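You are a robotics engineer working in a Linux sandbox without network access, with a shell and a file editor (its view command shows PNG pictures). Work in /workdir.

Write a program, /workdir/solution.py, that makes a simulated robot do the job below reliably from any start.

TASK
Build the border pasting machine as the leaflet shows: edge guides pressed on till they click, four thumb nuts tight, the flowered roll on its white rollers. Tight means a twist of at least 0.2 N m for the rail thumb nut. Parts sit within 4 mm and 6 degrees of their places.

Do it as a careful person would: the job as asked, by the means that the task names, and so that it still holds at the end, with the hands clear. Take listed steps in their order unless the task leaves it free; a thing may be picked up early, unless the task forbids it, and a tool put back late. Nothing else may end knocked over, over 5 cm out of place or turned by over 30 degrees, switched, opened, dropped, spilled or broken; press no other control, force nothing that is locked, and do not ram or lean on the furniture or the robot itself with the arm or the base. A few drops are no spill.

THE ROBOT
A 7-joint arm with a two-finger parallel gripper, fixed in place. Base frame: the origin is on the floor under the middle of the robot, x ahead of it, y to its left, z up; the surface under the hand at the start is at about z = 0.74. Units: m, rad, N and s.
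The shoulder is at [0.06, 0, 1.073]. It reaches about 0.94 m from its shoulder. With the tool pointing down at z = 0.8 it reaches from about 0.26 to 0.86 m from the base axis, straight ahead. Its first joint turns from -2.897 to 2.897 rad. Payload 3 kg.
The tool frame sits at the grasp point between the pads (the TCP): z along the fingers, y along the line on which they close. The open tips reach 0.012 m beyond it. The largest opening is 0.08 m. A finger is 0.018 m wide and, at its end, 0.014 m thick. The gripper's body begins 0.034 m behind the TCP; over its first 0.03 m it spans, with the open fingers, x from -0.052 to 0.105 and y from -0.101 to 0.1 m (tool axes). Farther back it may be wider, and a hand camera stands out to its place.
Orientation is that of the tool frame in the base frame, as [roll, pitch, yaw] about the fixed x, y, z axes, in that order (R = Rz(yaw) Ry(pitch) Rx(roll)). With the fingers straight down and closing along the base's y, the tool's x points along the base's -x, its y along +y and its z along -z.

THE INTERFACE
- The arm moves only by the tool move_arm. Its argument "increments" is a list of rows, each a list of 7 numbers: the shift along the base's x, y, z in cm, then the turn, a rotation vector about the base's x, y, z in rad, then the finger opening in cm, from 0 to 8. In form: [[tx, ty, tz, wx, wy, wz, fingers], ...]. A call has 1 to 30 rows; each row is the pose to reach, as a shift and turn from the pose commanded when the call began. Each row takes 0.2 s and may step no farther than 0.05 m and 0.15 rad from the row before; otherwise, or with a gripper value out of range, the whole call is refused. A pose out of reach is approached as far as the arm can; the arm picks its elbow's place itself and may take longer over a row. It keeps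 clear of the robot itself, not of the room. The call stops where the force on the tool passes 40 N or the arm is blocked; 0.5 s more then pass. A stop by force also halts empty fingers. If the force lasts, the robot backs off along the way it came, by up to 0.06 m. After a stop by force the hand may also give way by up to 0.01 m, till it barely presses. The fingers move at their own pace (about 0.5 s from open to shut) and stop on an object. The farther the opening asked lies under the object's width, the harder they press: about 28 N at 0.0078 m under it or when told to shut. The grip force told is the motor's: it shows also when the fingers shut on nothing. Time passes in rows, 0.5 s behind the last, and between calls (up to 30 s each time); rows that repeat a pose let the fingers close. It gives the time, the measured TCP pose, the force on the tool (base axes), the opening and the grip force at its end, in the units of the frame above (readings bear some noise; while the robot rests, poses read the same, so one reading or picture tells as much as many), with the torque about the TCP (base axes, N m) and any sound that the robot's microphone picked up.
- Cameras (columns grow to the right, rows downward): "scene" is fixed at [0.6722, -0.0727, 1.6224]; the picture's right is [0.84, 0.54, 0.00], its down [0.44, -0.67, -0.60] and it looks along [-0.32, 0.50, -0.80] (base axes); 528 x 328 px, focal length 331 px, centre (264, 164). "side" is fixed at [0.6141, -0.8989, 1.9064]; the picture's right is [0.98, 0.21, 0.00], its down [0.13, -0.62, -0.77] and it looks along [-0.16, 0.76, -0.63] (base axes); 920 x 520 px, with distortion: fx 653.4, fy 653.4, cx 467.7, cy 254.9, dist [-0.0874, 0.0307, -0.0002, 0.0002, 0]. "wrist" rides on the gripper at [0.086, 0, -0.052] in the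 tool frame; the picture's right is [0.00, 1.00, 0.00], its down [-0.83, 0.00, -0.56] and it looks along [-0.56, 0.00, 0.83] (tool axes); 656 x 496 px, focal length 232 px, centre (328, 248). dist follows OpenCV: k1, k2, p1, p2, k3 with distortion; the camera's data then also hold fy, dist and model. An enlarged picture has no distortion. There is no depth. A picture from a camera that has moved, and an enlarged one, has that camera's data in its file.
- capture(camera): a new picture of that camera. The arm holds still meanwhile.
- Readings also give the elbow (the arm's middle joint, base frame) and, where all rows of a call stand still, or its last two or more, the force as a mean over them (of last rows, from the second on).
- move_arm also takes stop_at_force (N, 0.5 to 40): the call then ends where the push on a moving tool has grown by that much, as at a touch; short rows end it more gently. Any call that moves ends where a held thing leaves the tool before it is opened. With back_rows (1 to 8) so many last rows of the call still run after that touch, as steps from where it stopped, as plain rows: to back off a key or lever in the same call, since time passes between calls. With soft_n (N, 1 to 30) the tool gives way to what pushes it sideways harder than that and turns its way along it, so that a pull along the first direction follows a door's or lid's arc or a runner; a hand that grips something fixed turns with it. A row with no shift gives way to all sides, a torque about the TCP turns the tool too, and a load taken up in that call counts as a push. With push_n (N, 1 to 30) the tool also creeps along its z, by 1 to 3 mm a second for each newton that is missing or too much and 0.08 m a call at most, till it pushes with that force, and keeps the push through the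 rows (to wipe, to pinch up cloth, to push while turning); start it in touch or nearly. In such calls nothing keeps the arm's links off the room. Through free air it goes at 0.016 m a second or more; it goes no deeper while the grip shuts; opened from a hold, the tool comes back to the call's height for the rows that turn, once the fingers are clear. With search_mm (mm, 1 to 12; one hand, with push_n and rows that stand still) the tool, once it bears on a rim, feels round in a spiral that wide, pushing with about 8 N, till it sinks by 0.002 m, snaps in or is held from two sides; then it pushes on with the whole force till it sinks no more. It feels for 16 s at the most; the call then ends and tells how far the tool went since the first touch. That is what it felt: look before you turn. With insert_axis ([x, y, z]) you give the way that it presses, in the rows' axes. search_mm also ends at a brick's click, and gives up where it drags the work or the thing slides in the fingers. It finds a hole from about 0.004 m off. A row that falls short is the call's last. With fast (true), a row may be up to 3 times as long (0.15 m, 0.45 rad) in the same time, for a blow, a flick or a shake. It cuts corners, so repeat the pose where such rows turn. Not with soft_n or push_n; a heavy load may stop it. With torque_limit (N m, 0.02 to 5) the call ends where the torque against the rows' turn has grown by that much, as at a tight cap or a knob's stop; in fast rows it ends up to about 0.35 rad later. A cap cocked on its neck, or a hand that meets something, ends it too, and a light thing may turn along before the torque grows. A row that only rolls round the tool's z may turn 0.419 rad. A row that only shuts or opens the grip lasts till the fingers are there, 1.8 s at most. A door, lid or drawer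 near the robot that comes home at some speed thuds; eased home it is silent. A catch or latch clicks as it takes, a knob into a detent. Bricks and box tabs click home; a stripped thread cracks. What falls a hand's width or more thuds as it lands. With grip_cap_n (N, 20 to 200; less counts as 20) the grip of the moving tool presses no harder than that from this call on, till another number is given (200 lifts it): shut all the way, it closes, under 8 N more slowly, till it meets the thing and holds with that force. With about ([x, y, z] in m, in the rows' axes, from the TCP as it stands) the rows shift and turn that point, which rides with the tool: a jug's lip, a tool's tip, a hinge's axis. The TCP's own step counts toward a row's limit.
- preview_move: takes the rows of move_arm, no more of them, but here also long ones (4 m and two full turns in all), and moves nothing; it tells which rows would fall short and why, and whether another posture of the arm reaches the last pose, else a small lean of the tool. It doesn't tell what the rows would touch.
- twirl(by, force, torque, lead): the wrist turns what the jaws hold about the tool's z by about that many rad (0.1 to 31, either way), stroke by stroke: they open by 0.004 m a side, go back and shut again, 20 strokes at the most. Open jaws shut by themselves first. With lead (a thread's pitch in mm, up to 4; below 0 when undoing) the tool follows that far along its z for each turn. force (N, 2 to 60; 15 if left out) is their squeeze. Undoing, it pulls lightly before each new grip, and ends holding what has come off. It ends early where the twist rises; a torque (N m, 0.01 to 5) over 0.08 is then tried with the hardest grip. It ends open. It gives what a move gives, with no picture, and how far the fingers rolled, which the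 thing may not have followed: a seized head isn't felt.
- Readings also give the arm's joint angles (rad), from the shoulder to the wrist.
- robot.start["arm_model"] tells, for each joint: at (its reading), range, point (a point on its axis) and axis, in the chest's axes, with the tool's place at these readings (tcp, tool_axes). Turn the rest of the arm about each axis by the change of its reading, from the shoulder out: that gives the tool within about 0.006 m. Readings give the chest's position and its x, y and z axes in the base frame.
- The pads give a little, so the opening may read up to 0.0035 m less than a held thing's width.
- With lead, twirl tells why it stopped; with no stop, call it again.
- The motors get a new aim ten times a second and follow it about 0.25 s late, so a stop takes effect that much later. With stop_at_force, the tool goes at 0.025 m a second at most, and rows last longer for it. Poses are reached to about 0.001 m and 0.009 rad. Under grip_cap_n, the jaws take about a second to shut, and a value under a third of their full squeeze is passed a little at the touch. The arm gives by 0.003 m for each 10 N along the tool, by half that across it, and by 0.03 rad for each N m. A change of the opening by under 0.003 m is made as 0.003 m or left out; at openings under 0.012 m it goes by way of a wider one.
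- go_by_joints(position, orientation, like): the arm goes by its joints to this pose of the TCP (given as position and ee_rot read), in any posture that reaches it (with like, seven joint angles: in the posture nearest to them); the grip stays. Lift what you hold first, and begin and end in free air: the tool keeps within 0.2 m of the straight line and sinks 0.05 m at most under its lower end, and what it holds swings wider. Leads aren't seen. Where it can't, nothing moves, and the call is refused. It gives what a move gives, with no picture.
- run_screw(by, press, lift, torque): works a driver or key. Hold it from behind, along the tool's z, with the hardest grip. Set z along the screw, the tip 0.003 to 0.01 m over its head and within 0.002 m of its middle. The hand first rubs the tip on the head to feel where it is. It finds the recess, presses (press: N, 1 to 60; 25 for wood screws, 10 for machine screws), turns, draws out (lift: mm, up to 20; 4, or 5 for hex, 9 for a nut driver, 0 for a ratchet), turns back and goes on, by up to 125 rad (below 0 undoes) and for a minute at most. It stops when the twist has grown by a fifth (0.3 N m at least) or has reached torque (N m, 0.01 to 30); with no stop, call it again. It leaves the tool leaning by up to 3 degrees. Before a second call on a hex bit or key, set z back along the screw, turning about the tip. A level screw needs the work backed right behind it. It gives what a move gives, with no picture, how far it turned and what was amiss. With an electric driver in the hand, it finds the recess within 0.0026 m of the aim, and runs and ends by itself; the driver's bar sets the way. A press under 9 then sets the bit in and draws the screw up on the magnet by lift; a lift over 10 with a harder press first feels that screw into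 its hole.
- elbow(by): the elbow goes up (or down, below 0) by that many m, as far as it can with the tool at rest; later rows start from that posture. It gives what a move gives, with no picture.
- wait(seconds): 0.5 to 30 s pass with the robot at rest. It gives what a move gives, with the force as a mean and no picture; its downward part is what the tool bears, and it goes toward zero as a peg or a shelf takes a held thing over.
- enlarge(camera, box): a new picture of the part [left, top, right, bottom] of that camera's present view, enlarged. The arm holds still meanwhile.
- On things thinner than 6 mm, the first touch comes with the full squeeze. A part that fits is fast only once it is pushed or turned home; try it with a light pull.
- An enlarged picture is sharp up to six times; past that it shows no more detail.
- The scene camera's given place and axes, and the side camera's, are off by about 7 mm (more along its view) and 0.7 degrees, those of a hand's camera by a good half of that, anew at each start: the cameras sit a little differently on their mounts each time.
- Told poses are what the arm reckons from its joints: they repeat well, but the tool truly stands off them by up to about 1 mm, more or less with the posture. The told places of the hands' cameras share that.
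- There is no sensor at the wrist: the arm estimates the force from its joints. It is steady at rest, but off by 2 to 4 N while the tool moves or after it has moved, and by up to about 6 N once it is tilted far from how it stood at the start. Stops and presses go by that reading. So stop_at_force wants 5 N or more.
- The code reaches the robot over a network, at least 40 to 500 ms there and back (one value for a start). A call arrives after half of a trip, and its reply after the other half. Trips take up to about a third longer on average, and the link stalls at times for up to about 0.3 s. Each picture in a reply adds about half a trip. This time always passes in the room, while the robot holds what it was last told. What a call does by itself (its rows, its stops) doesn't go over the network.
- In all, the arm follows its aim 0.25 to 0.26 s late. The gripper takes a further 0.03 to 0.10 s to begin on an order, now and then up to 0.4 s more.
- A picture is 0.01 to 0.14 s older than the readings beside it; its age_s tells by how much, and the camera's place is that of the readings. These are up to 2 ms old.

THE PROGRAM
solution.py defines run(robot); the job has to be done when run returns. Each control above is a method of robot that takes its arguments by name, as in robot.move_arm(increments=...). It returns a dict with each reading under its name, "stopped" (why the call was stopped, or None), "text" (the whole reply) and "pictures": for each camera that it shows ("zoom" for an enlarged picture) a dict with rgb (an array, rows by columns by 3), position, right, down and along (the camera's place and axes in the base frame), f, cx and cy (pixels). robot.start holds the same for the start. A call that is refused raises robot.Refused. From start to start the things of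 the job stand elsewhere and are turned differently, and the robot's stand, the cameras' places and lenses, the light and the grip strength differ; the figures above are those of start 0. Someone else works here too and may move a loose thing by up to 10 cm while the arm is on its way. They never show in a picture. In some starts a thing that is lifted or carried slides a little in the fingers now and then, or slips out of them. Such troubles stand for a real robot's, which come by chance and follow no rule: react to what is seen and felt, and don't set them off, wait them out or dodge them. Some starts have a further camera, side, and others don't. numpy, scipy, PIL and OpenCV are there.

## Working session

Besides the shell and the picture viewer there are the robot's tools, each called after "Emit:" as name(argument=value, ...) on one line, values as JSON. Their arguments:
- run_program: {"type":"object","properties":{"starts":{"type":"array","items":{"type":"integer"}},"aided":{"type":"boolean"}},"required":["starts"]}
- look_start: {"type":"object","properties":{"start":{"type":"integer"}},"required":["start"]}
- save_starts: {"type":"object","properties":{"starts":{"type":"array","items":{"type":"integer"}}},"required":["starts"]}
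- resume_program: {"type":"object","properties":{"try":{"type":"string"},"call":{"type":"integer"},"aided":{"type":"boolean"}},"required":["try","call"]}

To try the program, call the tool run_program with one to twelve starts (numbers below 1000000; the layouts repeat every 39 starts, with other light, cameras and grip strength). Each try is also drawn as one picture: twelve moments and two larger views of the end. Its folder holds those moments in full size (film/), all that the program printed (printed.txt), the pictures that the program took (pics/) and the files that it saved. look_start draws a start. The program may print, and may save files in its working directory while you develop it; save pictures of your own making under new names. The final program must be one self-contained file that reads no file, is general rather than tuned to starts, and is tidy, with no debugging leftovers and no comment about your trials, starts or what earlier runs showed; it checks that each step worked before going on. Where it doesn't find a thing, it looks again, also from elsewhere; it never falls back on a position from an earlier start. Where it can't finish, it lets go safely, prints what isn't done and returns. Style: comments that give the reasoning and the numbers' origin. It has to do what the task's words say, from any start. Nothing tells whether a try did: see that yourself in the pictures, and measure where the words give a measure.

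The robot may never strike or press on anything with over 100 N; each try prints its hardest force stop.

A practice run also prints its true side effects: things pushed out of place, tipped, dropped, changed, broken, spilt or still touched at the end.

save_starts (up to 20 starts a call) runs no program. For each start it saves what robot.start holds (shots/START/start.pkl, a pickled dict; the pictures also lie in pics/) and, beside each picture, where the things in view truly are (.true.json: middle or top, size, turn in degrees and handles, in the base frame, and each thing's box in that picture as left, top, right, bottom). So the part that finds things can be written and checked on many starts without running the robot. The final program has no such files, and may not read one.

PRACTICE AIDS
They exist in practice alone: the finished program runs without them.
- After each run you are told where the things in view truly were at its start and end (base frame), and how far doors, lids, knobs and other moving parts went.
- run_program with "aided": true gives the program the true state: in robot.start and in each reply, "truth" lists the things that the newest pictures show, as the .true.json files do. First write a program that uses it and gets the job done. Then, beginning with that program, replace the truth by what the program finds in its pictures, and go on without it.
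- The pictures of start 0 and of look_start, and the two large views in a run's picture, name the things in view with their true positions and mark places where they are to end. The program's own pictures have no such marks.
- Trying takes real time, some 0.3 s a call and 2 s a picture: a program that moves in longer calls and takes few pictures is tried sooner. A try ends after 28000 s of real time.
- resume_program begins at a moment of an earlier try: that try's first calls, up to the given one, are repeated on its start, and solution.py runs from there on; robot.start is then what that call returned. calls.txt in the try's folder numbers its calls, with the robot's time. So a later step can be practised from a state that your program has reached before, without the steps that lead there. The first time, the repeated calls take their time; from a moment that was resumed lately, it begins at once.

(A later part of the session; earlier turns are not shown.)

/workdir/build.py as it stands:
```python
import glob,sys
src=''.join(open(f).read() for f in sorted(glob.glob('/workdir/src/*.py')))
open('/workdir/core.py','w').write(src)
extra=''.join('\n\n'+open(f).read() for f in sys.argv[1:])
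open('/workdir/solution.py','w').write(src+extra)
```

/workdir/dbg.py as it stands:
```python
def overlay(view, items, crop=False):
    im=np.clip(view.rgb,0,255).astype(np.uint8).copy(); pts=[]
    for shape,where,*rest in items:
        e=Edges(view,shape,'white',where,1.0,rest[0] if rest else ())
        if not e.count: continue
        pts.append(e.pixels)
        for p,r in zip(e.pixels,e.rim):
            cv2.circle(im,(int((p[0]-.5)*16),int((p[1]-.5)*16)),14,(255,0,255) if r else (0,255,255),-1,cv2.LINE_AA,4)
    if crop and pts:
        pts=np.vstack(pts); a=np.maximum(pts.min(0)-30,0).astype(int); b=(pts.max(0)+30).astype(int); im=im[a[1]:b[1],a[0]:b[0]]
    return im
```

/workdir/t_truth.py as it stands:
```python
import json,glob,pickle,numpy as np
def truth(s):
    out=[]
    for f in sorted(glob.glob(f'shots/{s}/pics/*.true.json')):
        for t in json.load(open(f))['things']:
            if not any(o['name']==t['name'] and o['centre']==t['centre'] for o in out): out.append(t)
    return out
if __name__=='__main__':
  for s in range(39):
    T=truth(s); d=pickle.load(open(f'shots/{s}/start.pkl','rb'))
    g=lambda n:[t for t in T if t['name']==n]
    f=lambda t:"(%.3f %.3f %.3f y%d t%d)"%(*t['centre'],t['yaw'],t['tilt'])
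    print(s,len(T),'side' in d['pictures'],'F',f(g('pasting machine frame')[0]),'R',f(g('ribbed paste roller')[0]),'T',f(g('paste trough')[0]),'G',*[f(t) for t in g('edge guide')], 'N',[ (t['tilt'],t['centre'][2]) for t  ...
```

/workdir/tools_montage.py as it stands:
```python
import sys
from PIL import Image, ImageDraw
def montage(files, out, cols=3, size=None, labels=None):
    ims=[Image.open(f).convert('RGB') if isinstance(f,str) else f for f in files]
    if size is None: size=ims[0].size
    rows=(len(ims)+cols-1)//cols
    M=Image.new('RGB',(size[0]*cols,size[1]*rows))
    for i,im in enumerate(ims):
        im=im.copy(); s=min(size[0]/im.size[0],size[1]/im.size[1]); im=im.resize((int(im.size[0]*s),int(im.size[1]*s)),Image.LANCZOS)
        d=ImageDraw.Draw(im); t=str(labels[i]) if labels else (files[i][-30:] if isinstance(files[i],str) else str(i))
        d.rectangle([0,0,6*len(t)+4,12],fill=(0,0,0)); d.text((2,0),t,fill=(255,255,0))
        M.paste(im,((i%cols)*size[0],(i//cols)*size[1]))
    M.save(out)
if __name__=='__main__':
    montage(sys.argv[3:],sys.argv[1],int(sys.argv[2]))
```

```bash
cd /workdir && cat src/50*.py
```

```text
# ---------------------------------------------------------------- choosing grips

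HOVER = 28.0   # the fingers come and go along their length, from this far
WIDE = 58.0    # the opening that turns round a lying guide with room for it to roll
NARROW = 13.0  # on their way to an opening under 12 the fingers first open wider
HAND_CORNERS = np.vstack([corners for shape in (PALM, FITTINGS) for corners, _ in shape.solids])


def slant_costs(tools):
    """A cost for the lean of each of these tool poses: infinite where the hand's body would be
    in the bench or the fingers lie flatter than 18 degrees."""
    lean = np.arccos(np.clip(-tools[..., 2, 2], -1, 1))
    lowest = (tools[..., 2, :3] @ HAND_CORNERS.T).min(-1) + tools[..., 2, 3]
    return np.where((lean < 72 * DEG) & (lowest > BENCH + 4), lean / (10 * DEG), np.inf)


def comings(part, grip):
    return (part.pose @ part.kind.twins[:, None] @ grip.comings).reshape(-1, 4, 4)


def pushers(skin, way):
    """Poses of the tool, the steepest first, that have the fingertips 4 behind these points of a part."""
    fingers, across = hand_skin(NARROW)[0][:len(FINGER_SKIN)], np.cross(Z, way)
    bottom, top = skin[:, 2].min(), skin[:, 2].max()
    tilts = [0 * Z] + [lean * DEG * spin(Z * side * DEG) @ way for lean in (15, 30, 45) for side in range(0, 360, 45)]
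    for tilt, turn, share, aside in itertools.product(tilts, range(0, 360, 90), (0.25, 0.6), (0, 5, -5)):
        tool = leaning(tilt, heading(way) + turn * DEG, 0 * Z)
        points = apply(tool, fingers)
        up = bottom + share * (top - bottom) - points[:, 2].min()
        tips = points[points[:, 2] + up < top]
        yield shifted(tool, up * Z + way * ((skin @ way).min() - (tips @ way).max() - 4)
                      + across * ((skin @ across).mean() - (tips @ across).mean() + aside))


class Hold:
    """A pose of the hand at a part, with the opening at which the fingers come or go."""

    def __init__(self, cost, tool, opening):
        self.cost, self.tool, self.opening = cost, tool, opening


class Move:
    """A part is taken in a grip and set down in a stance over a place; with no grip, it is pushed there."""

    def __init__(self, cost, grip, pick, put, place, stance):
        self.cost, self.grip, self.pick, self.put, self.place, self.stance = cost, grip, pick, put, place, stance
        self.halt = self.onward = None  # these stay None where the place is the part's seat


class Planner(Survey):
    """Chooses grips that are free and in reach where a part lies and where it is to go."""

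    failed = ()  # poses of the tool at which the fingers met something unseen or got no hold

    def wrist_cost(self, tool):
        """How far the last joint is from the middle of its range, as a share of a half turn."""
        turn = self.arm.azimuth(tool[:3, 3]) - tilt_and_yaw(tool)[1] + np.pi
        return abs(wrap(turn - self.arm.limits[:, 6].mean())) / np.pi

    def hold(self, thing, tool, width, plays, things):
        """The hand on a (shape, pose), with the best of these plays beside each finger. Its cost
        tells how cramped it is there. None where it can't be."""
        both = [*things, thing]
        openings = np.clip(width + 2 * np.array(plays), NARROW, 80)
        if room(tool, openings[-1], things, 0, every=9) < -self.daring or not self.reachable(tool):  # the quick tests
            return None
        free, opening = max((room(tool, opening, both, 3), opening) for opening in openings)
        for back in (0.3, 0.6, 1.0):
            if free > -self.daring:
                free = min(free, room(tool @ pose(None, -back * HOVER * Z), opening, both, 3))
        above = tool @ pose(None, -HOVER * Z)
        if free <= -self.daring or not self.reachable(above) or not self.reachable(shifted(above, 40 * Z)):
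            return None
        hidden = not self.in_sight(above, tool[:3, 3], things)
        return Hold(0.7 * max(0, 3 - free) + 1.5 * hidden + self.wrist_cost(tool) ** 2, tool, opening)

    def failures(self, tools):
        """How often the fingers have failed within 12 mm and 25 degrees of each of these poses."""
        return sum((np.linalg.norm(tools[..., :3, 3] - failed[:3, 3], axis=-1) < 12)
                   & (np.abs(tools[..., :3, 1] @ failed[:3, 1]) > 0.9) & (tools[..., :3, 2] @ failed[:3, 2] > 0.9)
                   for failed in self.failed)

    def best_pick(self, part, grip, things):
        if grip is part.held:
            return Hold(0, self.arm.tool, self.arm.opening)
        tools = comings(part, grip)
        costs, best = slant_costs(tools) + 6 * self.failures(tools), None
        if part.laid_by is not None:  # it rolls, which leaves no time for a half turn of the hand
            costs[tools[:, :3, 1] @ part.laid_by[:3, 1] < -0.3] = np.inf
        bounds = costs + [self.wrist_cost(tool) ** 2 if cost < np.inf else 0 for tool, cost in zip(tools, costs)]
        for i in np.argsort(bounds):
            if bounds[i] >= (best.cost - 0.1 if best else np.inf):
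                break
            pick = self.hold((part.kind.shape, part.pose), tools[i], grip.width, (6, 4, 2.5), things)
            if pick and (best is None or costs[i] + pick.cost < best.cost):
                best = Hold(costs[i] + pick.cost, pick.tool, pick.opening)
        return best

    def best_move(self, part, grips, stances, places, picks):
        """The best move that sets a part down at one of the (cost, pose) places, in one of the
        (cost, pose) stances over it. `picks` keeps what is found out about each grip."""
        kind, things = part.kind, self.things(part)
        near = around(part.pose[:3, 3], 300, things)
        highest = max((place for _, place in places), key=lambda place: place[2, 3])
        options, best, tried = [], None, 0
        for grip in grips:
            least = 0 if grip is part.held else grip.cost + slant_costs(comings(part, grip)).min()
            for cost, stance in stances:
                tools = highest @ stance @ kind.twins @ grip.tool
                costs = cost + slant_costs(tools) + 6 * self.failures(tools)
                steepest = np.argsort(costs)[:2 if len(places) > 20 else None]  # open spots come in all headings
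                options += [(least + costs[i], costs[i], grip, stance @ kind.twins[i])
                            for i in steepest if least + costs[i] < np.inf]
        for bound, more, grip, stance in sorted(options, key=lambda option: option[0]):
            if best and best.cost <= bound + 0.1 or tried > (300 if best else 4000):  # 4000 take half a minute
                break
            if grip not in picks:
                picks[grip] = self.best_pick(part, grip, near)
            if picks[grip] is None:
                continue
            for cost, place in sorted(places, key=lambda p: p[0] + self.wrist_cost(p[1] @ stance @ grip.tool)):
                tried += 1
                put = self.hold((kind.shape, place @ stance), place @ stance @ grip.tool, grip.width, (4, 2.5), things)
                if put:
                    cost += grip.cost + picks[grip].cost + more + put.cost
                    if best is None or cost < best.cost:
                        best = Move(cost, grip, picks[grip], put, place, stance)
                    break
        return best

    def open_spots(self, part, halt):
        """(cost, pose) on the bench and the boards where there is most room for a part to rest."""
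        things, (area, half) = self.things(part), self.top
        sides = np.abs(apply(halt.rest, part.kind.skin)[:, :2]).max(0) + 10
        footing = rings(range(6, 47, 8), 0) if halt.rolls else patch(*zip(-sides, sides), 0, 8)  # fingers go round one
        elbow_room = np.vstack([rings((30, 50, 75, 100), 15), rings((80, 115), 55)])  # the fingers' and the body's

        def bears(place):
            points = apply(place, footing)
            return np.ptp(self.ground(points)) == 0 and gaps(points + 6 * Z, things).min() > 5

        grid = level_grid(area, half - 60, 20).reshape(-1, 2)
        spots = np.c_[grid, self.ground(grid)]
        spots = spots[np.abs(self.distance_out(spots) - 550) < 190]
        costs = [8 * (gaps(spot + elbow_room, things) < 6).mean() + abs(self.distance_out(spot) - 570) / 100
                 + np.linalg.norm(spot - part.pose[:3, 3]) / 600
                 + 4 * any(np.linalg.norm(spot - tool[:3, 3]) < 60 for tool in self.failed) for spot in spots]
        found = []
        for cost, spot in sorted(zip(costs, spots), key=lambda pair: pair[0]):
            if len(found) < 110 and all(np.linalg.norm(spot - place[:3, 3]) > 55 for _, place in found):
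                found += [(cost, place) for yaw in range(0, 360, 30) for place in [flat(*spot, yaw * DEG)] if bears(place)]
        return found

    def turn_about(self, part, move):
        """The open hand's way from a part that it has laid on its side to the grip of the next move:
        upright, with the tips 4 over the ground, and round it. None where that is long or not free."""
        first, last = move.put.tool, move.onward.pick.tool
        low = (move.place @ move.stance)[:3, 3] + (TIP + 4 - part.kind.half[0]) * Z
        ends = [leaning(0 * Z, tilt_and_yaw(tool)[1], low) for tool in (first, last)]
        roll = self.arm.posture(last)[6] - self.arm.posture(first)[6]
        way, things = self.arm.sweep(*ends, roll, 30), around(low, 250, self.things(part))
        free = all(room(tool, WIDE, things) > 1 for tool in [shifted(first, 6 * Z), *way])
        return way if free and abs(roll) < 140 * DEG else None

    def plan(self, part, seat, depth=None):
        """The next move toward a seat in the frame. A part that can't go there in one grip is
        first set down in the nearest of its halfway stances that it can be brought to."""
        kind, picks = part.kind, {}
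        grips = [part.held] if part.held else kind.grips
        move = self.best_move(part, grips, kind.seatings, [(0, self.frame @ seat)], picks)
        for level, halt in enumerate(kind.halts[:depth]):
            move = move or self.plan_halt(part, halt, picks, lambda: self.plan(part, seat, level))
        return move

    def plan_aside(self, part, halts=None):
        """A move that leaves a part at rest on an open spot, if need be turned just as it is."""
        kind, picks, move = part.kind, {}, None
        as_it_is = on_the_flat(kind.shape, self.place_of(part)[:3, :3])
        for halt in halts or [*(halt for halt in kind.halts if not halt.places), as_it_is]:
            onward = (lambda: self.plan_aside(part, kind.halts[:1])) if halt.rolls else None
            move = move or self.plan_halt(part, halt, picks, onward)
        return move

    def plan_back(self, part):
        """A move that puts the load back where it was taken."""
        halt = Halt(np.eye(4), [(0, np.eye(4))])
        move = self.best_move(part, [part.held], halt.stances, [(0, part.pose)], {})
        if move:
            move.halt = halt
        return move

    def plan_halt(self, part, halt, picks, onward):
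        """A move that brings a part to a halt from which `onward`, if given, finds a next move."""
        kind, was = part.kind, (part.pose, part.held, part.laid_by)
        places = [(0, self.frame @ place) for place in halt.places] or self.open_spots(part, halt)
        grips = [part.held] if part.held else kind.grips + kind.turning_grips
        for _ in range(48):
            move = self.best_move(part, grips, halt.stances, places, picks) if places else None
            if move is None:
                break
            move.halt = halt
            if onward is None:
                return move
            part.pose, part.held = kind.squared(move.place @ halt.rest), None
            part.laid_by = move.put.tool if halt.rolls else None
            move.onward = onward()
            part.pose, part.held, part.laid_by = was
            if move.onward and (not halt.rolls or self.turn_about(part, move)):
                return move
            places = [(cost + 0.6 * np.allclose(place[:3, 3], move.place[:3, 3]), place)  # other spots come first now
                      for cost, place in places if place is not move.place]
        return None

    def takeable(self, part, things):
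        return any(self.best_pick(part, grip, things) for grip in part.kind.grips + part.kind.turning_grips)

    def make_way(self, part):
        """A neighbour that keeps the fingers from a part, and the move that takes it away."""
        def can_be_taken(without):
            gone = [other.pose for other in without]
            things = [thing for thing in around(middle, 300, self.things(part)) if not any(thing[1] is p for p in gone)]
            return self.takeable(part, things)

        def gap(other):
            return gaps(middle[None], [(other.kind.shape, other.pose)], 200)[0]

        middle = part.pose[:3, 3]
        neighbours = sorted((other for other in self.loose() if other is not part and gap(other) < 130), key=gap)
        if can_be_taken(neighbours) and not can_be_taken([]):
            for other in [other for other in neighbours if can_be_taken([other])] + neighbours:
                move = self.plan_aside(other)
                if move:
                    return other, move
        return None

    def plan_shove(self, part):
        """A push with the fingertips that brings a part out of a corner to where it can be taken."""
        kind, (area, half) = part.kind, self.top
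        skin, things, moves = apply(part.pose, kind.skin), around(part.pose[:3, 3], 350, self.things(part)), []
        lengths = (45, 70) if kind.half.max() < 40 else (45, 70, 100)  # the hand needs some 40 beside a wall
        for yaw, length in itertools.product(range(0, 360, 15), lengths):
            way = toward(heading(self.frame[:3, 0]) + yaw * DEG)
            slides = np.outer(np.linspace(0, length, 5), way)
            end = shifted(part.pose, slides[-1])
            if (np.any(np.abs(apply(inv(area), end[:3, 3])[:2]) > half - 50)
                    or any(gaps(skin + slide + 2 * Z, things).min() < -1.5 for slide in slides[1:])):
                continue
            rolling = 0 if kind.axis is None else 1 - abs(part.pose[:3, :3] @ kind.axis @ way)
            for tool in itertools.filterfalse(self.failures, pushers(skin, way)):
                holds = (self.hold((kind.shape, shifted(part.pose, slide)), shifted(tool, slide), 0, (0,), things)
                         for slide in slides)
                holds = list(itertools.takewhile(bool, holds))
                if len(holds) == len(slides):
                    moves.append(Move(slant_costs(tool) + holds[0].cost + 4 * rolling - length / 50, None,
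                                      holds[0], holds[-1], end, np.eye(4)))
                    break
        for move in sorted(moves, key=lambda move: move.cost):
            if self.takeable(Part(kind, move.place), things):
                return part, move
        return None
```

```bash
cd /workdir && python build.py x_log.py x_run.py && python -c "import ast;ast.parse(open('solution.py').read())"
```

```text
(no output)
```

Emit:
run_program(starts=[117,43,44,45,231,80])

```text
start 117: the program crashed; ended at 797 s after 441 calls; force stops 0; side effects: pm guide1 is still touched; picture: runs/041_start117/film.png
truly, at the start (base frame, m): pasting machine frame middle [0.293, 0.471, 0.789], turned -155.0 degrees; ribbed paste roller middle [0.001, 0.736, 0.776], turned -48.0 degrees; press roller middle [0.039, 0.692, 0.764], turned -48.0 degrees; idler roller middle [0.071, 0.657, 0.762], turned -48.0 degrees; idler roller middle [0.102, 0.622, 0.762], turned -48.0 degrees; wiper bar middle [0.134, 0.586, 0.764], turned -48.0 degrees; flowered border roll middle [0.134, 0.804, 0.773], turned -48.0 degrees; paste trough middle [0.628, 0.282, 0.76], turned 103.0 degrees; keeper rail middle [0.462, 0.23, 0.76], turned -42.0 degrees; keeper rail middle [0.491, 0.262, 0.76], turned -42.0 degrees; edge guide middle [0.25, 0.658, 0.755], turned 175.0 degrees; edge guide middle [0.143, 0.546, 0.751], turned 0.0 degrees; rail thumb nut middle [0.551, 0.42, 0.755], turned 40.0 degrees; rail thumb nut middle [0.407, 0.213, 0.755], turned -42.0 degrees; rail thumb nut middle [0.449, 0.156, 0.755], turned 101.0 degrees; rail thumb nut middle [0.509, 0.107, 0.755], turned 117.0 degrees
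truly, at the end (base frame, m): pasting machine frame middle [0.293, 0.471, 0.789], turned -155.0 degrees; ribbed paste roller middle [0.247, 0.45, 0.783], turned -155.0 degrees; press roller middle [0.272, 0.461, 0.803], turned -155.0 degrees; idler roller middle [0.334, 0.49, 0.79], turned -155.0 degrees; idler roller middle [0.373, 0.508, 0.79], turned 25.0 degrees; wiper bar middle [0.224, 0.439, 0.798], turned 25.0 degrees; flowered border roll middle [0.135, 0.803, 0.773], turned -48.0 degrees; paste trough middle [0.246, 0.45, 0.763], turned -155.0 degrees; keeper rail middle [0.462, 0.23, 0.76], turned -42.0 degrees; keeper rail middle [0.491, 0.262, 0.76], turned -42.0 degrees; edge guide middle [0.285, 0.526, 0.802], turned 18.0 degrees; edge guide middle [0.147, 0.518, 0.798], turned 105.0 degrees; rail thumb nut middle [0.551, 0.42, 0.755], turned 40.0 degrees; rail thumb nut middle [0.407, 0.213, 0.755], turned -42.0 degrees; rail thumb nut middle [0.449, 0.156, 0.755], turned 101.0 degrees; rail thumb nut middle [0.509, 0.107, 0.755], turned 117.0 degrees
Stopped: 'NoneType' object has no attribute 'tool'. Not built in: edge guide, rail, rail, thumb nut, thumb nut, thumb nut, thumb nut, flowered roll
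Traceback (most recent call last):
  File "solution.py", line 2430, in run
    _run(spy); print('calls', LOG['n'], 'real %.0f s' % (time.time() - t))
    ~~~~^^^^^
  File "solution.py", line 2304, in run
    job.stand_clear()
    ~~~~~~~~~~~~~~~^^
  File "solution.py", line 2281, in stand_clear
    self.get_clear()
    ~~~~~~~~~~~~~~^^
  File "solution.py", line 2232, in get_clear
    if self.load and not self.holding():
                         ~~~~~~~~~~~~^^
  File "solution.py", line 1871, in holding
    width = self.load.held.width
            ^^^^^^^^^^^^^^^^^^^^
AttributeError: 'NoneType' object has no attribute 'width'

start 43: the program ran to its end; ended at 2102 s after 862 calls; force stops 0; side effects: none; picture: runs/041_start43/film.png
truly, at the start (base frame, m): pasting machine frame middle [0.392, 0.426, 0.789], turned 46.0 degrees; ribbed paste roller middle [0.057, 0.63, 0.776], turned -42.0 degrees; press roller middle [0.1, 0.591, 0.764], turned -42.0 degrees; idler roller middle [0.136, 0.559, 0.762], turned -42.0 degrees; idler roller middle [0.17, 0.528, 0.762], turned -42.0 degrees; wiper bar middle [0.206, 0.496, 0.764], turned -42.0 degrees; flowered border roll middle [0.182, 0.713, 0.773], turned -42.0 degrees; paste trough middle [0.68, 0.245, 0.76], turned 24.0 degrees; keeper rail middle [0.547, 0.186, 0.76], turned -45.0 degrees; keeper rail middle [0.577, 0.216, 0.76], turned -45.0 degrees; edge guide middle [0.3, 0.709, 0.747], turned -123.0 degrees; edge guide middle [0.317, 0.578, 0.755], turned -37.0 degrees; rail thumb nut middle [0.597, 0.327, 0.755], turned -171.0 degrees; rail thumb nut middle [0.544, 0.302, 0.755], turned -134.0 degrees; rail thumb nut middle [0.558, 0.372, 0.755], turned -155.0 degrees;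 rail thumb nut middle [0.519, 0.128, 0.755], turned -16.0 degrees
truly, at the end (base frame, m): pasting machine frame middle [0.391, 0.425, 0.789], turned 46.0 degrees; ribbed paste roller middle [0.425, 0.462, 0.783], turned 46.0 degrees; press roller middle [0.407, 0.443, 0.803], turned -134.0 degrees; idler roller middle [0.33, 0.362, 0.79], turned 46.0 degrees; idler roller middle [0.359, 0.392, 0.79], turned 46.0 degrees; wiper bar middle [0.444, 0.48, 0.798], turned 46.0 degrees; flowered border roll middle [0.345, 0.377, 0.815], turned 46.0 degrees; paste trough middle [0.427, 0.464, 0.763], turned 46.0 degrees; keeper rail middle [0.442, 0.377, 0.819], turned -134.0 degrees; keeper rail middle [0.341, 0.474, 0.819], turned -134.0 degrees; edge guide middle [0.341, 0.45, 0.802], turned 154.0 degrees; edge guide middle [0.418, 0.377, 0.802], turned 19.0 degrees; rail thumb nut middle [0.361, 0.293, 0.83], turned 166.0 degrees; rail thumb nut middle [0.522, 0.461, 0.83], turned -161.0 degrees; rail thumb nut middle [0.42, 0.557, 0.83], turned 155.0 degrees; rail thumb nut middle [0.26, 0.39, 0.83], turned -21.0 degrees
The machine is built.
calls 862 real 2629 s

start 44: the program ran to its end; ended at 2361 s after 940 calls; force stops 0; side effects: none; picture: runs/041_start44/film.png
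truly, at the start (base frame, m): pasting machine frame middle [0.399, 0.504, 0.789], turned -54.0 degrees; ribbed paste roller middle [0.031, 0.695, 0.776], turned -48.0 degrees; press roller middle [0.07, 0.652, 0.764], turned -48.0 degrees; idler roller middle [0.102, 0.616, 0.762], turned -48.0 degrees; idler roller middle [0.132, 0.582, 0.762], turned -48.0 degrees; wiper bar middle [0.164, 0.546, 0.764], turned -48.0 degrees; flowered border roll middle [0.164, 0.764, 0.773], turned -48.0 degrees; paste trough middle [0.645, 0.283, 0.76], turned -147.0 degrees; keeper rail middle [0.503, 0.199, 0.76], turned -45.0 degrees; keeper rail middle [0.534, 0.23, 0.76], turned -45.0 degrees; edge guide middle [0.254, 0.668, 0.755], turned -51.0 degrees; edge guide middle [0.308, 0.665, 0.755], turned -119.0 degrees; rail thumb nut middle [0.438, 0.182, 0.755], turned 129.0 degrees; rail thumb nut middle [0.561, 0.37, 0.755], turned 102.0 degrees; rail thumb nut middle [0.404, 0.233, 0.755], turned 167.0 degrees; rail thumb nut middle [0.572, 0.075, 0.751], turned 0.0 degrees
truly, at the end (base frame, m): pasting machine frame middle [0.399, 0.503, 0.789], turned -54.0 degrees; ribbed paste roller middle [0.429, 0.463, 0.783], turned 126.0 degrees; press roller middle [0.412, 0.485, 0.803], turned 126.0 degrees; idler roller middle [0.347, 0.575, 0.79], turned -54.0 degrees; idler roller middle [0.372, 0.541, 0.79], turned -54.0 degrees; wiper bar middle [0.444, 0.443, 0.798], turned -54.0 degrees; flowered border roll middle [0.36, 0.558, 0.815], turned -54.0 degrees; paste trough middle [0.43, 0.463, 0.763], turned 126.0 degrees; keeper rail middle [0.342, 0.462, 0.819], turned -54.0 degrees; keeper rail middle [0.455, 0.545, 0.819], turned -54.0 degrees; edge guide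 middle [0.347, 0.485, 0.802], turned 34.0 degrees; edge guide middle [0.432, 0.548, 0.802], turned 32.0 degrees; rail thumb nut middle [0.524, 0.451, 0.83], turned 171.0 degrees; rail thumb nut middle [0.274, 0.555, 0.83], turned 137.0 degrees; rail thumb nut middle [0.411, 0.368, 0.83], turned -145.0 degrees; rail thumb nut middle [0.386, 0.638, 0.83], turned 129.0 degrees
The machine is built.
calls 940 real 2765 s

start 45: the program ran to its end; ended at 2146 s after 937 calls; force stops 0; side effects: none; picture: runs/041_start45/film.png
truly, at the start (base frame, m): pasting machine frame middle [0.385, 0.433, 0.789], turned 141.0 degrees; ribbed paste roller middle [0.113, 0.703, 0.776], turned -47.0 degrees; press roller middle [0.153, 0.661, 0.764], turned -47.0 degrees; idler roller middle [0.186, 0.626, 0.762], turned -47.0 degrees; idler roller middle [0.217, 0.592, 0.762], turned -47.0 degrees; wiper bar middle [0.249, 0.557, 0.764], turned -47.0 degrees; flowered border roll middle [0.246, 0.774, 0.773], turned -47.0 degrees; paste trough middle [0.634, 0.309, 0.76], turned -43.0 degrees; keeper rail middle [0.553, 0.194, 0.76], turned -43.0 degrees; keeper rail middle [0.583, 0.225, 0.76], turned -43.0 degrees; edge guide middle [0.375, 0.623, 0.751], turned -95.0 degrees; edge guide middle [0.13, 0.78, 0.751], turned 84.0 degrees; rail thumb nut middle [0.572, 0.115, 0.755], turned -66.0 degrees; rail thumb nut middle [0.686, 0.186, 0.755], turned 149.0 degrees; rail thumb nut middle [0.624, 0.064, 0.749], turned -125.0 degrees; rail thumb nut middle [0.719, 0.242, 0.755], turned 64.0 degrees
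truly, at the end (base frame, m): pasting machine frame middle [0.385, 0.432, 0.789], turned 141.0 degrees; ribbed paste roller middle [0.346, 0.464, 0.783], turned -39.0 degrees; press roller middle [0.366, 0.447, 0.803], turned -39.0 degrees; idler roller middle [0.453, 0.377, 0.79], turned -39.0 degrees; idler roller middle [0.42, 0.404, 0.79], turned -39.0 degrees; wiper bar middle [0.326, 0.48, 0.798], turned -39.0 degrees; flowered border roll middle [0.437, 0.39, 0.815], turned -39.0 degrees; paste trough middle [0.344, 0.465, 0.763], turned 141.0 degrees; keeper rail middle [0.341, 0.378, 0.819], turned -39.0 degrees; keeper rail middle [0.429, 0.486, 0.819], turned -39.0 degrees; edge guide middle [0.364, 0.381, 0.802], turned -69.0 degrees; edge guide middle [0.43, 0.463, 0.802], turned -41.0 degrees; rail thumb nut middle [0.431, 0.305, 0.83], turned -8.0 degrees; rail thumb nut middle [0.519, 0.414, 0.83], turned -162.0 degrees; rail thumb nut middle [0.25, 0.45, 0.83], turned -30.0 degrees; rail thumb nut middle [0.338, 0.559, 0.83], turned 152.0 degrees
The machine is built.
calls 937 real 2515 s

start 231: the program ran to its end; ended at 2653 s after 1069 calls; force stops 0; side effects: none; picture: runs/041_start231/film.png
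truly, at the start (base frame, m): pasting machine frame middle [0.265, 0.377, 0.789], turned 134.0 degrees; ribbed paste roller middle [0.001, 0.667, 0.776], turned -47.0 degrees; press roller middle [0.041, 0.625, 0.764], turned -47.0 degrees; idler roller middle [0.074, 0.59, 0.762], turned -47.0 degrees; idler roller middle [0.105, 0.557, 0.762], turned -47.0 degrees; wiper bar middle [0.138, 0.522, 0.764], turned -47.0 degrees; flowered border roll middle [0.133, 0.739, 0.773], turned -47.0 degrees; paste trough middle [0.591, 0.281, 0.76], turned -140.0 degrees; keeper rail middle [0.467, 0.166, 0.76], turned -50.0 degrees; keeper rail middle [0.5, 0.193, 0.76], turned -50.0 degrees; edge guide middle [0.154, 0.49, 0.752], turned -19.0 degrees; edge guide middle [0.087, 0.785, 0.755], turned 133.0 degrees; rail thumb nut middle [0.337, 0.194, 0.751], turned -155.0 degrees; rail thumb nut middle [0.621, 0.152, 0.755], turned -173.0 degrees; rail thumb nut middle [0.464, 0.306, 0.755], turned -134.0 degrees; rail thumb nut middle [0.446, 0.088, 0.755], turned 88.0 degrees
truly, at the end (base frame, m): pasting machine frame middle [0.264, 0.376, 0.789], turned 134.0 degrees; ribbed paste roller middle [0.23, 0.412, 0.783], turned 134.0 degrees; press roller middle [0.248, 0.393, 0.803], turned 134.0 degrees; idler roller middle [0.326, 0.313, 0.79], turned 134.0 degrees; idler roller middle [0.296, 0.343, 0.79], turned -46.0 degrees; wiper bar middle [0.211, 0.43, 0.798], turned -46.0 degrees; flowered border roll middle [0.311, 0.328, 0.815], turned -46.0 degrees; paste trough middle [0.228, 0.413, 0.763], turned -46.0 degrees; keeper rail middle [0.314, 0.424, 0.819], turned -46.0 degrees; keeper rail middle [0.214, 0.327, 0.819], turned -46.0 degrees; edge guide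 middle [0.237, 0.327, 0.802], turned 15.0 degrees; edge guide middle [0.314, 0.401, 0.802], turned -46.0 degrees; rail thumb nut middle [0.133, 0.411, 0.83], turned -49.0 degrees; rail thumb nut middle [0.294, 0.244, 0.83], turned -146.0 degrees; rail thumb nut middle [0.395, 0.341, 0.83], turned -157.0 degrees; rail thumb nut middle [0.234, 0.508, 0.83], turned 164.0 degrees
The machine is built.
calls 1069 real 2980 s

start 80: the program ran to its end; ended at 2072 s after 871 calls; force stops 0; side effects: none; picture: runs/041_start80/film.png
truly, at the start (base frame, m): pasting machine frame middle [0.438, 0.56, 0.789], turned -42.0 degrees; ribbed paste roller middle [0.081, 0.746, 0.776], turned -41.0 degrees; press roller middle [0.125, 0.707, 0.764], turned -41.0 degrees; idler roller middle [0.161, 0.676, 0.762], turned -41.0 degrees; idler roller middle [0.195, 0.645, 0.762], turned -41.0 degrees; wiper bar middle [0.237, 0.586, 0.761], turned 137.0 degrees; flowered border roll middle [0.205, 0.829, 0.773], turned -41.0 degrees; paste trough middle [0.706, 0.381, 0.76], turned 27.0 degrees; keeper rail middle [0.57, 0.276, 0.76], turned -51.0 degrees; keeper rail middle [0.604, 0.304, 0.76], turned -51.0 degrees; edge guide middle [0.287, 0.753, 0.755], turned -71.0 degrees; edge guide middle [0.35, 0.724, 0.755], turned -40.0 degrees; rail thumb nut middle [0.73, 0.27, 0.755], turned 47.0 degrees; rail thumb nut middle [0.594, 0.457, 0.755], turned -19.0 degrees; rail thumb nut middle [0.562, 0.178, 0.755], turned 45.0 degrees; rail thumb nut middle [0.481, 0.292, 0.755], turned -49.0 degrees
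truly, at the end (base frame, m): pasting machine frame middle [0.437, 0.559, 0.789], turned -43.0 degrees; ribbed paste roller middle [0.474, 0.525, 0.783], turned -43.0 degrees; press roller middle [0.454, 0.543, 0.803], turned -43.0 degrees; idler roller middle [0.373, 0.619, 0.79], turned -43.0 degrees; idler roller middle [0.404, 0.59, 0.79], turned -43.0 degrees; wiper bar middle [0.493, 0.508, 0.798], turned 137.0 degrees; flowered border roll middle [0.389, 0.605, 0.815], turned -43.0 degrees; paste trough middle [0.475, 0.524, 0.763], turned -43.0 degrees; keeper rail middle [0.389, 0.507, 0.819], turned -43.0 degrees; keeper rail middle [0.485, 0.61, 0.819], turned -43.0 degrees; edge guide middle [0.389, 0.531, 0.802], turned 0.0 degrees; edge guide middle [0.462, 0.608, 0.802], turned -29.0 degrees; rail thumb nut middle [0.305, 0.586, 0.83], turned 92.0 degrees; rail thumb nut middle [0.57, 0.531, 0.83], turned 4.0 degrees; rail thumb nut middle [0.4, 0.689, 0.83], turned 91.0 degrees; rail thumb nut middle [0.474, 0.428, 0.83], turned -20.0 degrees
The machine is built.
calls 871 real 2589 s
```

```bash
cd /workdir && tail -45 runs/041_start117/log.txt | cut -c1-240
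```

```text
   fit recognise blue pic421 n=2 q=0.91 d=[-0.0, -0.0, 0.1] r=[5.2, 1.6, -0.2]
edge guide g2.0 [2.8 x0 y10 o40] [0.0 x0 y0 o36] halt1 daring 0.0 call 421 4s at [146.0, 518.0, 748.0]
   fit check_part blue pic425 n=1 q=0.90 d=[0.4, -0.3, 0.2] r=[-0.2, 0.7, -0.1]
   fit check_part blue pic428 n=2 q=0.90 d=[0.4, -0.3, 0.2] r=[-0.2, 0.7, -0.1]
   board [0.5, -0.5, -0.1]
   grip pic433 q=0.12 d=[-0.3, -0.2, 0.3] r=[-0.7, -0.0, -0.4] w=27.3 learn
   grip pic436 q=0.50 d=[-3.8, 1.8, 2.6] r=[0.4, -0.0, -2.4] w=27.3 model
edge guide: the edge guide is not seen in the hand
edge guide g0.0 [0.0 x-1 y10 o19] [0.1 x0 y0 o36] halt1 daring 0.0 call 437 3s at [147.0, 517.0, 748.0]
   grip pic440 q=0.57 d=[0.2, 1.5, 0.0] r=[0.4, -0.0, -1.6] w=27.3 model
edge guide: the edge guide is not seen in the hand
 last):
  File "solution.py", line 2407, in build_in
    try: _build_in(self, kind, seat)
         ~~~~~~~~~^^^^^^^^^^^^^^^^^^
  File "solution.py", line 2265, in build_in
    part, move = self.choose(kind, seat)
                 ~~~~~~~~~~~^^^^^^^^^^^^
  File "solution.py", line 2399, in choose
    t = time.time(); part, m = _choose(self, kind, seat)
                               ~~~~~~~^^^^^^^^^^^^^^^^^^
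  File "solution.py", line 2164, in choose
    return self.load, self.aside()
                      ~~~~~~~~~~^^
  File "solution.py", line 2184, in aside
    move = self.plan_aside(self.load) or self.plan_back(self.load)
           ~~~~~~~~~~~~~~~^^^^^^^^^^^
  File "solution.py", line 1721, in plan_aside
    move = move or self.plan_halt(part, halt, picks, onward)
                   ~~~~~~~~~~~~~~^^^^^^^^^^^^^^^^^^^^^^^^^^^
  File "solution.py", line 1746, in plan_halt
    move.onward = onward()
                  ~~~~~~^^
  File "solution.py", line 1720, in <lambda>
    onward = (lambda: self.plan_aside(part, kind.halts[:1])) if halt.rolls else None
                      ~~~~~~~~~~~~~~~^^^^^^^^^^^^^^^^^^^^^^
  File "solution.py", line 1718, in plan_aside
    as_it_is = on_the_flat(kind.shape, self.place_of(part)[:3, :3])
                                       ~~~~~~~~~~~~~^^^^^^
  File "solution.py", line 1213, in place_of
    return self.arm.tool @ inv(part.held.tool)
                               ^^^^^^^^^^^^^^
AttributeError: 'NoneType' object has no attribute 'tool'

Stopped: 'NoneType' object has no attribute 'tool'. Not built in: edge guide, rail, rail, thumb nut, thumb nut, thumb nut, thumb nut, flowered roll
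```

```bash
cd /workdir && cat digest.py && python digest.py 041 | cut -c1-200 | head -80
```

```text
import sys,glob,re
"""python digest.py RUN-prefix : troubles and weakest fits per start"""
for d in sorted(glob.glob(f'/workdir/runs/{sys.argv[1]}*'),key=lambda d:int(d.split('start')[1])):
    try: L=open(d+'/log.txt').read().splitlines()
    except OSError: print(d,'no log'); continue
    q={}; step=''; out=[]; tw=[]; ff=''
    for l in L:
        m=re.match(r'   fit (\w+) (\w+) pic(\d+) n=(\d) q=([\d.]+)',l)
        if m and m[1]!='recognise': q.setdefault(m[1],[]).append((float(m[5]),m[2],m[3]))
        m=re.match(r'   grip pic(\d+) q=([\d.]+) d=(\[.*?\]) r=(\[.*?\])',l)
        if m:
            q.setdefault('grip',[]).append((float(m[2]),step,m[1]))
            if max(map(abs,eval(m[3])))>2.5 or max(map(abs,eval(m[4])))>5: out.append(f'  s{step} slid'+l[7:])
        if l.startswith('== step'): step=l.split()[2]
        elif l.startswith('   stock'): stock=l[8:].split('mount')[0]
        elif l.startswith('   tighten'):
            tw.append(float(l.split()[1] if 'idle' in l else l.split()[-1]))
        elif 'search_mm' in l: out.append(f'  s{step} search')
        elif 'heard' in l and 'snap' not in l: out.append(f'  s{step} '+l.split()[0]+l[l.index("['"):][:60])
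        elif not l.startswith(' ') and (': ' in l or 'daring 0.0' not in l) and not l.startswith(('calls','The machine')): out.append(f'  s{step} '+l[:150])
    print(d.split('/')[-1],L[-2][:24] if len(L)>1 else '',L[-1][:30],'|',stock if 'stock' in dir() else '','tw',tw)
    print('   minq',{k:min(v) for k,v in q.items()})
    n=int(sys.argv[2]) if len(sys.argv)>2 else 8
    for l in out[:n]: print(l)
    if len(out)>n: print('  ...',len(out)-n,'more')
041_start43 The machine is built. calls 862 real 2629 s |  {} boards 2 fixtures 3  tw [0.27, 0.39, 0.33, 0.39]
   minq {'find_leaflet': (0.8, 'white', '27'), 'check_part': (0.72, 'brass', '540'), 'grip': (0.62, '3', '246'), 'fit_frame': (0.75, 'green', '683'), 'check_seat': (0.61, 'black', '268')}
  s7 slid pic412 q=0.85 d=[-0.1, -0.1, 2.7] r=[0.0, -3.3, -0.3] w=14.0 imprint
  s9 slid pic527 q=0.93 d=[0.0, 0.1, 2.6] r=[0.1, 3.5, -0.0] w=15.4 imprint
041_start44 The machine is built. calls 940 real 2765 s |  {} boards 2 fixtures 3  tw [0.37, 0.5, 0.48, 0.31]
   minq {'find_leaflet': (0.77, 'white', '27'), 'check_part': (0.7, 'brass', '809'), 'grip': (0.76, '12', '717'), 'fit_frame': (0.74, 'green', '650'), 'check_seat': (0.75, 'white', '526')}
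041_start45 The machine is built. calls 937 real 2515 s |  {} boards 2 fixtures 3  tw [0.34, 0.34, 0.3, 0.3]
   minq {'find_leaflet': (0.82, 'white', '27'), 'check_part': (0.51, 'white', '144'), 'grip': (0.51, '6', '371'), 'fit_frame': (0.73, 'green', '749'), 'check_seat': (0.71, 'black', '294')}
  s0 trough: the trough is not where it was
  s12 search
041_start80 The machine is built. calls 871 real 2589 s |  {} boards 2 fixtures 3  tw [0.29, 0.29, 0.31, 0.35]
   minq {'find_leaflet': (0.74, 'white', '27'), 'check_part': (0.66, 'brass', '621'), 'grip': (0.63, '6', '344'), 'fit_frame': (0.68, 'green', '785'), 'check_seat': (0.73, 'black', '269')}
041_start117  Stopped: 'NoneType' object has |  {} boards 2 fixtures 3  tw []
   minq {'find_leaflet': (0.83, 'white', '27'), 'check_part': (0.28, 'blue', '402'), 'grip': (0.12, '7', '433'), 'fit_frame': (0.79, 'green', '153'), 'check_seat': (0.72, 'black', '268')}
  s2 slid pic217 q=0.87 d=[-1.2, -0.1, 3.2] r=[0.0, -3.0, -0.1] w=3.2 imprint
  s7 edge guide: the edge guide is not where it was
  s7 slid pic436 q=0.50 d=[-3.8, 1.8, 2.6] r=[0.4, -0.0, -2.4] w=27.3 model
  s7 edge guide: the edge guide is not seen in the hand
  s7 edge guide: the edge guide is not seen in the hand
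  s7 AttributeError: 'NoneType' object has no attribute 'tool'
  s7 
  s7 Stopped: 'NoneType' object has no attribute 'tool'. Not built in: edge guide, rail, rail, thumb nut, thumb nut, thumb nut, thumb nut, flowered roll
041_start231 The machine is built. calls 1069 real 2980 s |  {} boards 2 fixtures 3  tw [0.39, 0.61, 0.44, 0.42]
   minq {'find_leaflet': (0.84, 'white', '27'), 'check_part': (0.57, 'brass', '802'), 'grip': (0.71, '3', '255'), 'fit_frame': (0.73, 'green', '843'), 'check_seat': (0.73, 'black', '277')}
  s5 #328['heard: thud']
  s5 white roller: the arm was held up on its way (stopped in row 9: the held thing left the tool; the commanded pose is now the measured one)
  s7 edge guide shove: [50.0, 49.0] [0.0 x0 y0 o13] [0.0 x0 y0 o13] seat daring 0.0 call 461 7s at [154.0, 489.0, 752.0]
  s7 edge guide g4.1 [3.9 x-9 y21 o23] [3.1 x0 y50 o23] halt1 daring 1.6 call 477 8s at [158.0, 492.0, 752.0]
  s7 edge guide: the arm was held up on its way (stopped in row 14: the held thing left the tool; the commanded pose is now the measured one)
  s11 thumb nut: the arm was held up on its way (stopped in row 3: the held thing left the tool; the commanded pose is now the measured one)
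  s13 thumb nut: no thumb nut was found that the fingers can get at
  s13 thumb nut: no thumb nut was found that the fingers can get at
  ... 2 more
```

```bash
cd /workdir && cat src/40*.py
```

```text
# ---------------------------------------------------------------- the bench and ways over it

UPRIGHT = {'shift': (30, 30, 0.15), 'turn': (0.001, 0.001, 1)}  # beliefs for what stands flat
NUDGED = {'shift': (3, 3, 0.15), 'turn': (0.001, 0.001, 0.015)}   # and for what is known to stand there
TALLEST = 270.0  # the leaflet's height


def standing(where):
    return flat(*where[:2, 3], BENCH, heading(where[:3, 0]))


def corners_round(middle, half, yaw=0.0):
    return middle + np.array(list(itertools.product(*((-h, h) for h in half)))) @ spin(Z * yaw).T


def gaps(points, things, most=20.0):
    """How far each point is from the nearest of these (shape, pose), up to `most`."""
    found = np.full(len(points), float(most))
    for shape, where in things:
        found = np.minimum(found, shape.distance((points - where[:3, 3]) @ where[:3, :3], most))
    return found


def room(tool, opening, things, most=20.0, every=1):
    """How much more room the hand has at a pose than it must keep."""
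    points, margins = (values[::every] for values in hand_skin(round(opening)))
    return (gaps(apply(tool, points), things, most + margins.max()) - margins).min()


def around(point, radius, things):
    return [thing for thing in things if gaps(point[None], [thing], radius)[0] < radius]


class Part:
    def __init__(self, kind, where, score=0.0):
        self.kind, self.pose, self.score = kind, where, score
        self.held = None  # the grip that the hand has on it
        self.laid_by = None  # in a plan, the tool's pose that has just laid it on its side
        self.seat = None  # its pose in the frame's axes, once it is built in

    def covers(self, point):
        """Whether a point lies in, over or under the part."""
        plumb = apply(inv(self.pose), point + np.outer(np.arange(-30, 31, 3), Z))
        return np.all(np.abs(plumb) < self.kind.half + 3, axis=1).any()


class Bench:
    """What stands where, and how the hand gets about between it."""

    def __init__(self, robot):
        self.arm = Arm(robot)
        self.camera = Camera(self.arm)
        self.frame = self.top = None
        self.furniture = [(BENCH_SLAB, flat(0, 0, TALLEST, 0))]  # till it is known what stands there
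        self.heaps, self.boards, self.parts = [], {}, []
        self.load = None  # the part in the hand
        self.daring = 0.0  # by how much the hand may cut into the room that it keeps as a rule

    @property
    def fixtures(self):
        """The heaps' outlines are rough and err on the large side, so daring takes most off them."""
        return [*self.furniture, *((heap, level(-10 * self.daring)) for heap in self.heaps)]

    def place_of(self, part):
        if part is self.load:
            return self.arm.tool @ inv(part.held.tool)
        return part.pose if part.seat is None else self.frame @ part.seat

    def things(self, but=None):
        found = [*self.fixtures, *self.boards.items(),
                 *((part.kind.shape, self.place_of(part)) for part in self.parts if part not in (but, self.load))]
        return found if self.frame is None else [*found, (FRAME, self.frame)]

    def ground(self, points):
        """The height of the bench, or of a board on it, under these points."""
        inside = np.c_[points[:, :2], np.full(len(points), BENCH + BOARD_TOP / 2)]
        return BENCH + BOARD_TOP * (gaps(inside, self.boards.items(), 1) < 0)

    def distance_out(self, points):
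        return np.linalg.norm((points - self.arm.points[0])[..., :2], axis=-1)

    def reachable(self, tool):
        """Whether a pose may be planned on: each joint keeps 0.07 for the corrections that follow."""
        joints = self.arm.posture(tool)
        return (joints is not None and np.abs(joints - self.arm.limits).min() > 0.07
                and gaps(self.arm.forearm(joints), self.fixtures, 90).min() > 85)

    def in_sight(self, tool, target, things):
        sight = np.linspace(target, apply(tool, self.camera.seat[:3, 3]), 60)[3:]
        return gaps(sight, things, 5).min() > 1

    def clear(self, tool, things, margin):
        """Whether the hand and its load pass everything by a margin."""
        load = self.load
        if load and gaps(apply(tool @ inv(load.held.tool), load.kind.skin), things, margin).min() < margin:
            return False
        return room(tool, self.arm.width + 2 if load else self.arm.opening, things, margin) >= margin

    def travel(self, goal):
        """Go up, across and down, no higher than it takes to pass everything by 12 mm."""
        arm, things = self.arm, self.things()
        arm.right_elbow(may_rise=self.load is None or self.load.held.troubles)
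        start = arm.aim
        for height in min(start[2, 3], goal[2, 3]) + np.array([0, 20, 40, 65, 95, 130, 180, 240, 310]):
            ends = [shifted(end, Z * max(0, height - end[2, 3])) for end in (start, goal)]
            joints = arm.posture(ends[1])
            if joints is None:
                continue
            way = arm.sweep(*ends, joints[6] - arm.joints[6], 25)
            if all(self.clear(tool, things, 12) for tool in way):
                # A repeated pose keeps the arm, which lags, from cutting a corner.
                if not arm.follow([way[0], *way, way[-1], goal, goal], stride=40 if self.load is None else 26):
                    raise Trouble(f'the arm was held up on its way ({arm.stopped})')
                return
        raise Trouble('no clear way was found')

    def picture(self, points):
        view = self.camera.picture(points)
        if self.load:
            view.screens.append((self.load.kind.shape, self.place_of(self.load)))
        return view

    def view(self, target, distances, half, turns=(0,), slants=(15, 25, 35, 45), but=None):
        """A picture of the box round a target, from the first viewpoint that is free and from which
        nothing `but` one part hides it. Turns and slants are in degrees; the turns count from the
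        side that faces the robot."""
        facing = self.arm.azimuth(target) + np.pi
        for distance, turn, slant in itertools.product(distances, turns, slants):
            tool = self.camera.viewpoint(target, distance, facing + turn * DEG, slant * DEG)
            if (self.clear(tool, self.things(), 15) and self.reachable(tool)
                    and (but is None or self.in_sight(tool, target, self.things(but)))):
                try:
                    self.travel(tool)
                except Trouble as trouble:
                    print(f'No picture: {trouble}')
                    break
                return self.picture(corners_round(target, half, facing))
        return None

    def overview(self, x, y):
        return self.view(np.array([x, y, BENCH]), [430], (230, 290, 0))

    def close_views(self, part, margin=10):
        """Pictures of a part from two sides, the nearer side first. A long part is seen from
        either side of its length, since its edges tell nothing of its height otherwise."""
        where, size = self.place_of(part), np.linalg.norm(part.kind.half)
        middle, length = where[:3, 3], 0
        if size > 30:
            length = wrap(2 * (heading(where[:3, 0]) - self.arm.azimuth(middle))) / 2 / DEG
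        sides = sorted(length + np.array([(-40, -75, -110, -140, -10), (40, 75, 110, 140, 10)]),
                       key=lambda turns: abs(turns[0] * DEG + self.arm.joints[6]))
        distances, half = np.array([140, 190, 270]) + size, (size + margin, size + margin, 0)
        views = [self.view(middle, distances, half, turns, (35, 22, 45, 8), part) for turns in sides]
        return [view for view in views if view]
```

```bash
cd /workdir && sed -n '/== step 7/,$p' runs/041_start117/log.txt | head -32 | cut -c1-200; cat runview.py; ls runs/041_start117/pics | tail -8
```

```text
== step 7 edge guide from call 399
edge guide g3.7 [4.2 x-19 y10 o36] [0.0 x0 y0 o36] halt1 daring 0.0 call 399 3s at [143.0, 545.0, 751.0]
   fit check_part blue pic402 n=1 q=0.28 d=[-2.3, 0.3, 1.1] r=[0.3, -1.7, 0.3]
edge guide: the edge guide is not where it was
   fit recognise blue pic408 n=2 q=0.35 d=[0.1, -0.1, -0.6] r=[2.4, -6.6, -3.6]
   fit recognise blue pic421 n=2 q=0.91 d=[-0.0, -0.0, 0.1] r=[5.2, 1.6, -0.2]
edge guide g2.0 [2.8 x0 y10 o40] [0.0 x0 y0 o36] halt1 daring 0.0 call 421 4s at [146.0, 518.0, 748.0]
   fit check_part blue pic425 n=1 q=0.90 d=[0.4, -0.3, 0.2] r=[-0.2, 0.7, -0.1]
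   fit check_part blue pic428 n=2 q=0.90 d=[0.4, -0.3, 0.2] r=[-0.2, 0.7, -0.1]
   board [0.5, -0.5, -0.1]
   grip pic433 q=0.12 d=[-0.3, -0.2, 0.3] r=[-0.7, -0.0, -0.4] w=27.3 learn
   grip pic436 q=0.50 d=[-3.8, 1.8, 2.6] r=[0.4, -0.0, -2.4] w=27.3 model
edge guide: the edge guide is not seen in the hand
edge guide g0.0 [0.0 x-1 y10 o19] [0.1 x0 y0 o36] halt1 daring 0.0 call 437 3s at [147.0, 517.0, 748.0]
   grip pic440 q=0.57 d=[0.2, 1.5, 0.0] r=[0.4, -0.0, -1.6] w=27.3 model
edge guide: the edge guide is not seen in the hand
 last):
  File "solution.py", line 2407, in build_in
    try: _build_in(self, kind, seat)
         ~~~~~~~~~^^^^^^^^^^^^^^^^^^
  File "solution.py", line 2265, in build_in
    part, move = self.choose(kind, seat)
                 ~~~~~~~~~~~^^^^^^^^^^^^
  File "solution.py", line 2399, in choose
    t = time.time(); part, m = _choose(self, kind, seat)
                               ~~~~~~~^^^^^^^^^^^^^^^^^^
  File "solution.py", line 2164, in choose
    return self.load, self.aside()
                      ~~~~~~~~~~^^
  File "solution.py", line 2184, in aside
    move = self.plan_aside(self.load) or self.plan_back(self.load)
           ~~~~~~~~~~~~~~~^^^^^^^^^^^
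from core import *
import core,dev,time,glob,pickle
from PIL import Image
from tools_montage import montage
from t_truth import truth
exec(open('dbg.py').read())
class Run:
    """Pictures of a run by the number in its printed log."""
    def __init__(s,d,state='w_stock.pkl'):
        d=d if '/' in d else 'runs/'+d
        s.d=d; s.st=pickle.load(open(state if '/' in state else d+'/'+state,'rb')); s.tools=pickle.load(open(d+'/tools.pkl','rb'))
        files=sorted(glob.glob(d+'/pics/*_zoom.png'),key=lambda f:int(f.split('/')[-1].split('_')[0]))
        s.files=dict(zip(s.tools,files[len(files)-len(s.tools):]))
    def __call__(s,n):
        st=s.st; v=View(dev.load(s.files[n]),st['balance']); p,r,w=s.tools[n]
        v.tool=pose(Rotation.from_euler('xyz',r).as_matrix(),np.array(p)*1000); v.told=v.tool@st['seat']; v.camera=v.told@st['mount']
        v.screens=[(fingers_shape(w*1000),v.tool),(PALM,v.tool)]; return v
    def raw(s,n): return np.array(Image.open(s.files[n]).convert('RGB'))
    def parts(s,kind): return [w for k,w,_ in s.st['parts'] if KINDS[k] is kind]
def show(ims,out='v/m.png',cols=3,size=None,labels=None):
    montage([Image.fromarray(i) for i in ims],out,cols,size,labels)
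if __name__=='__main__':
    import sys
    R=Run(sys.argv[1]); ns=[int(a) for a in sys.argv[2:]]; show([R.raw(n) for n in ns],cols=min(4,len(ns)),size=(492,372),labels=ns)
474_zoom.json
474_zoom.png
480_zoom.json
480_zoom.png
483_zoom.json
483_zoom.png
487_zoom.json
487_zoom.png
```

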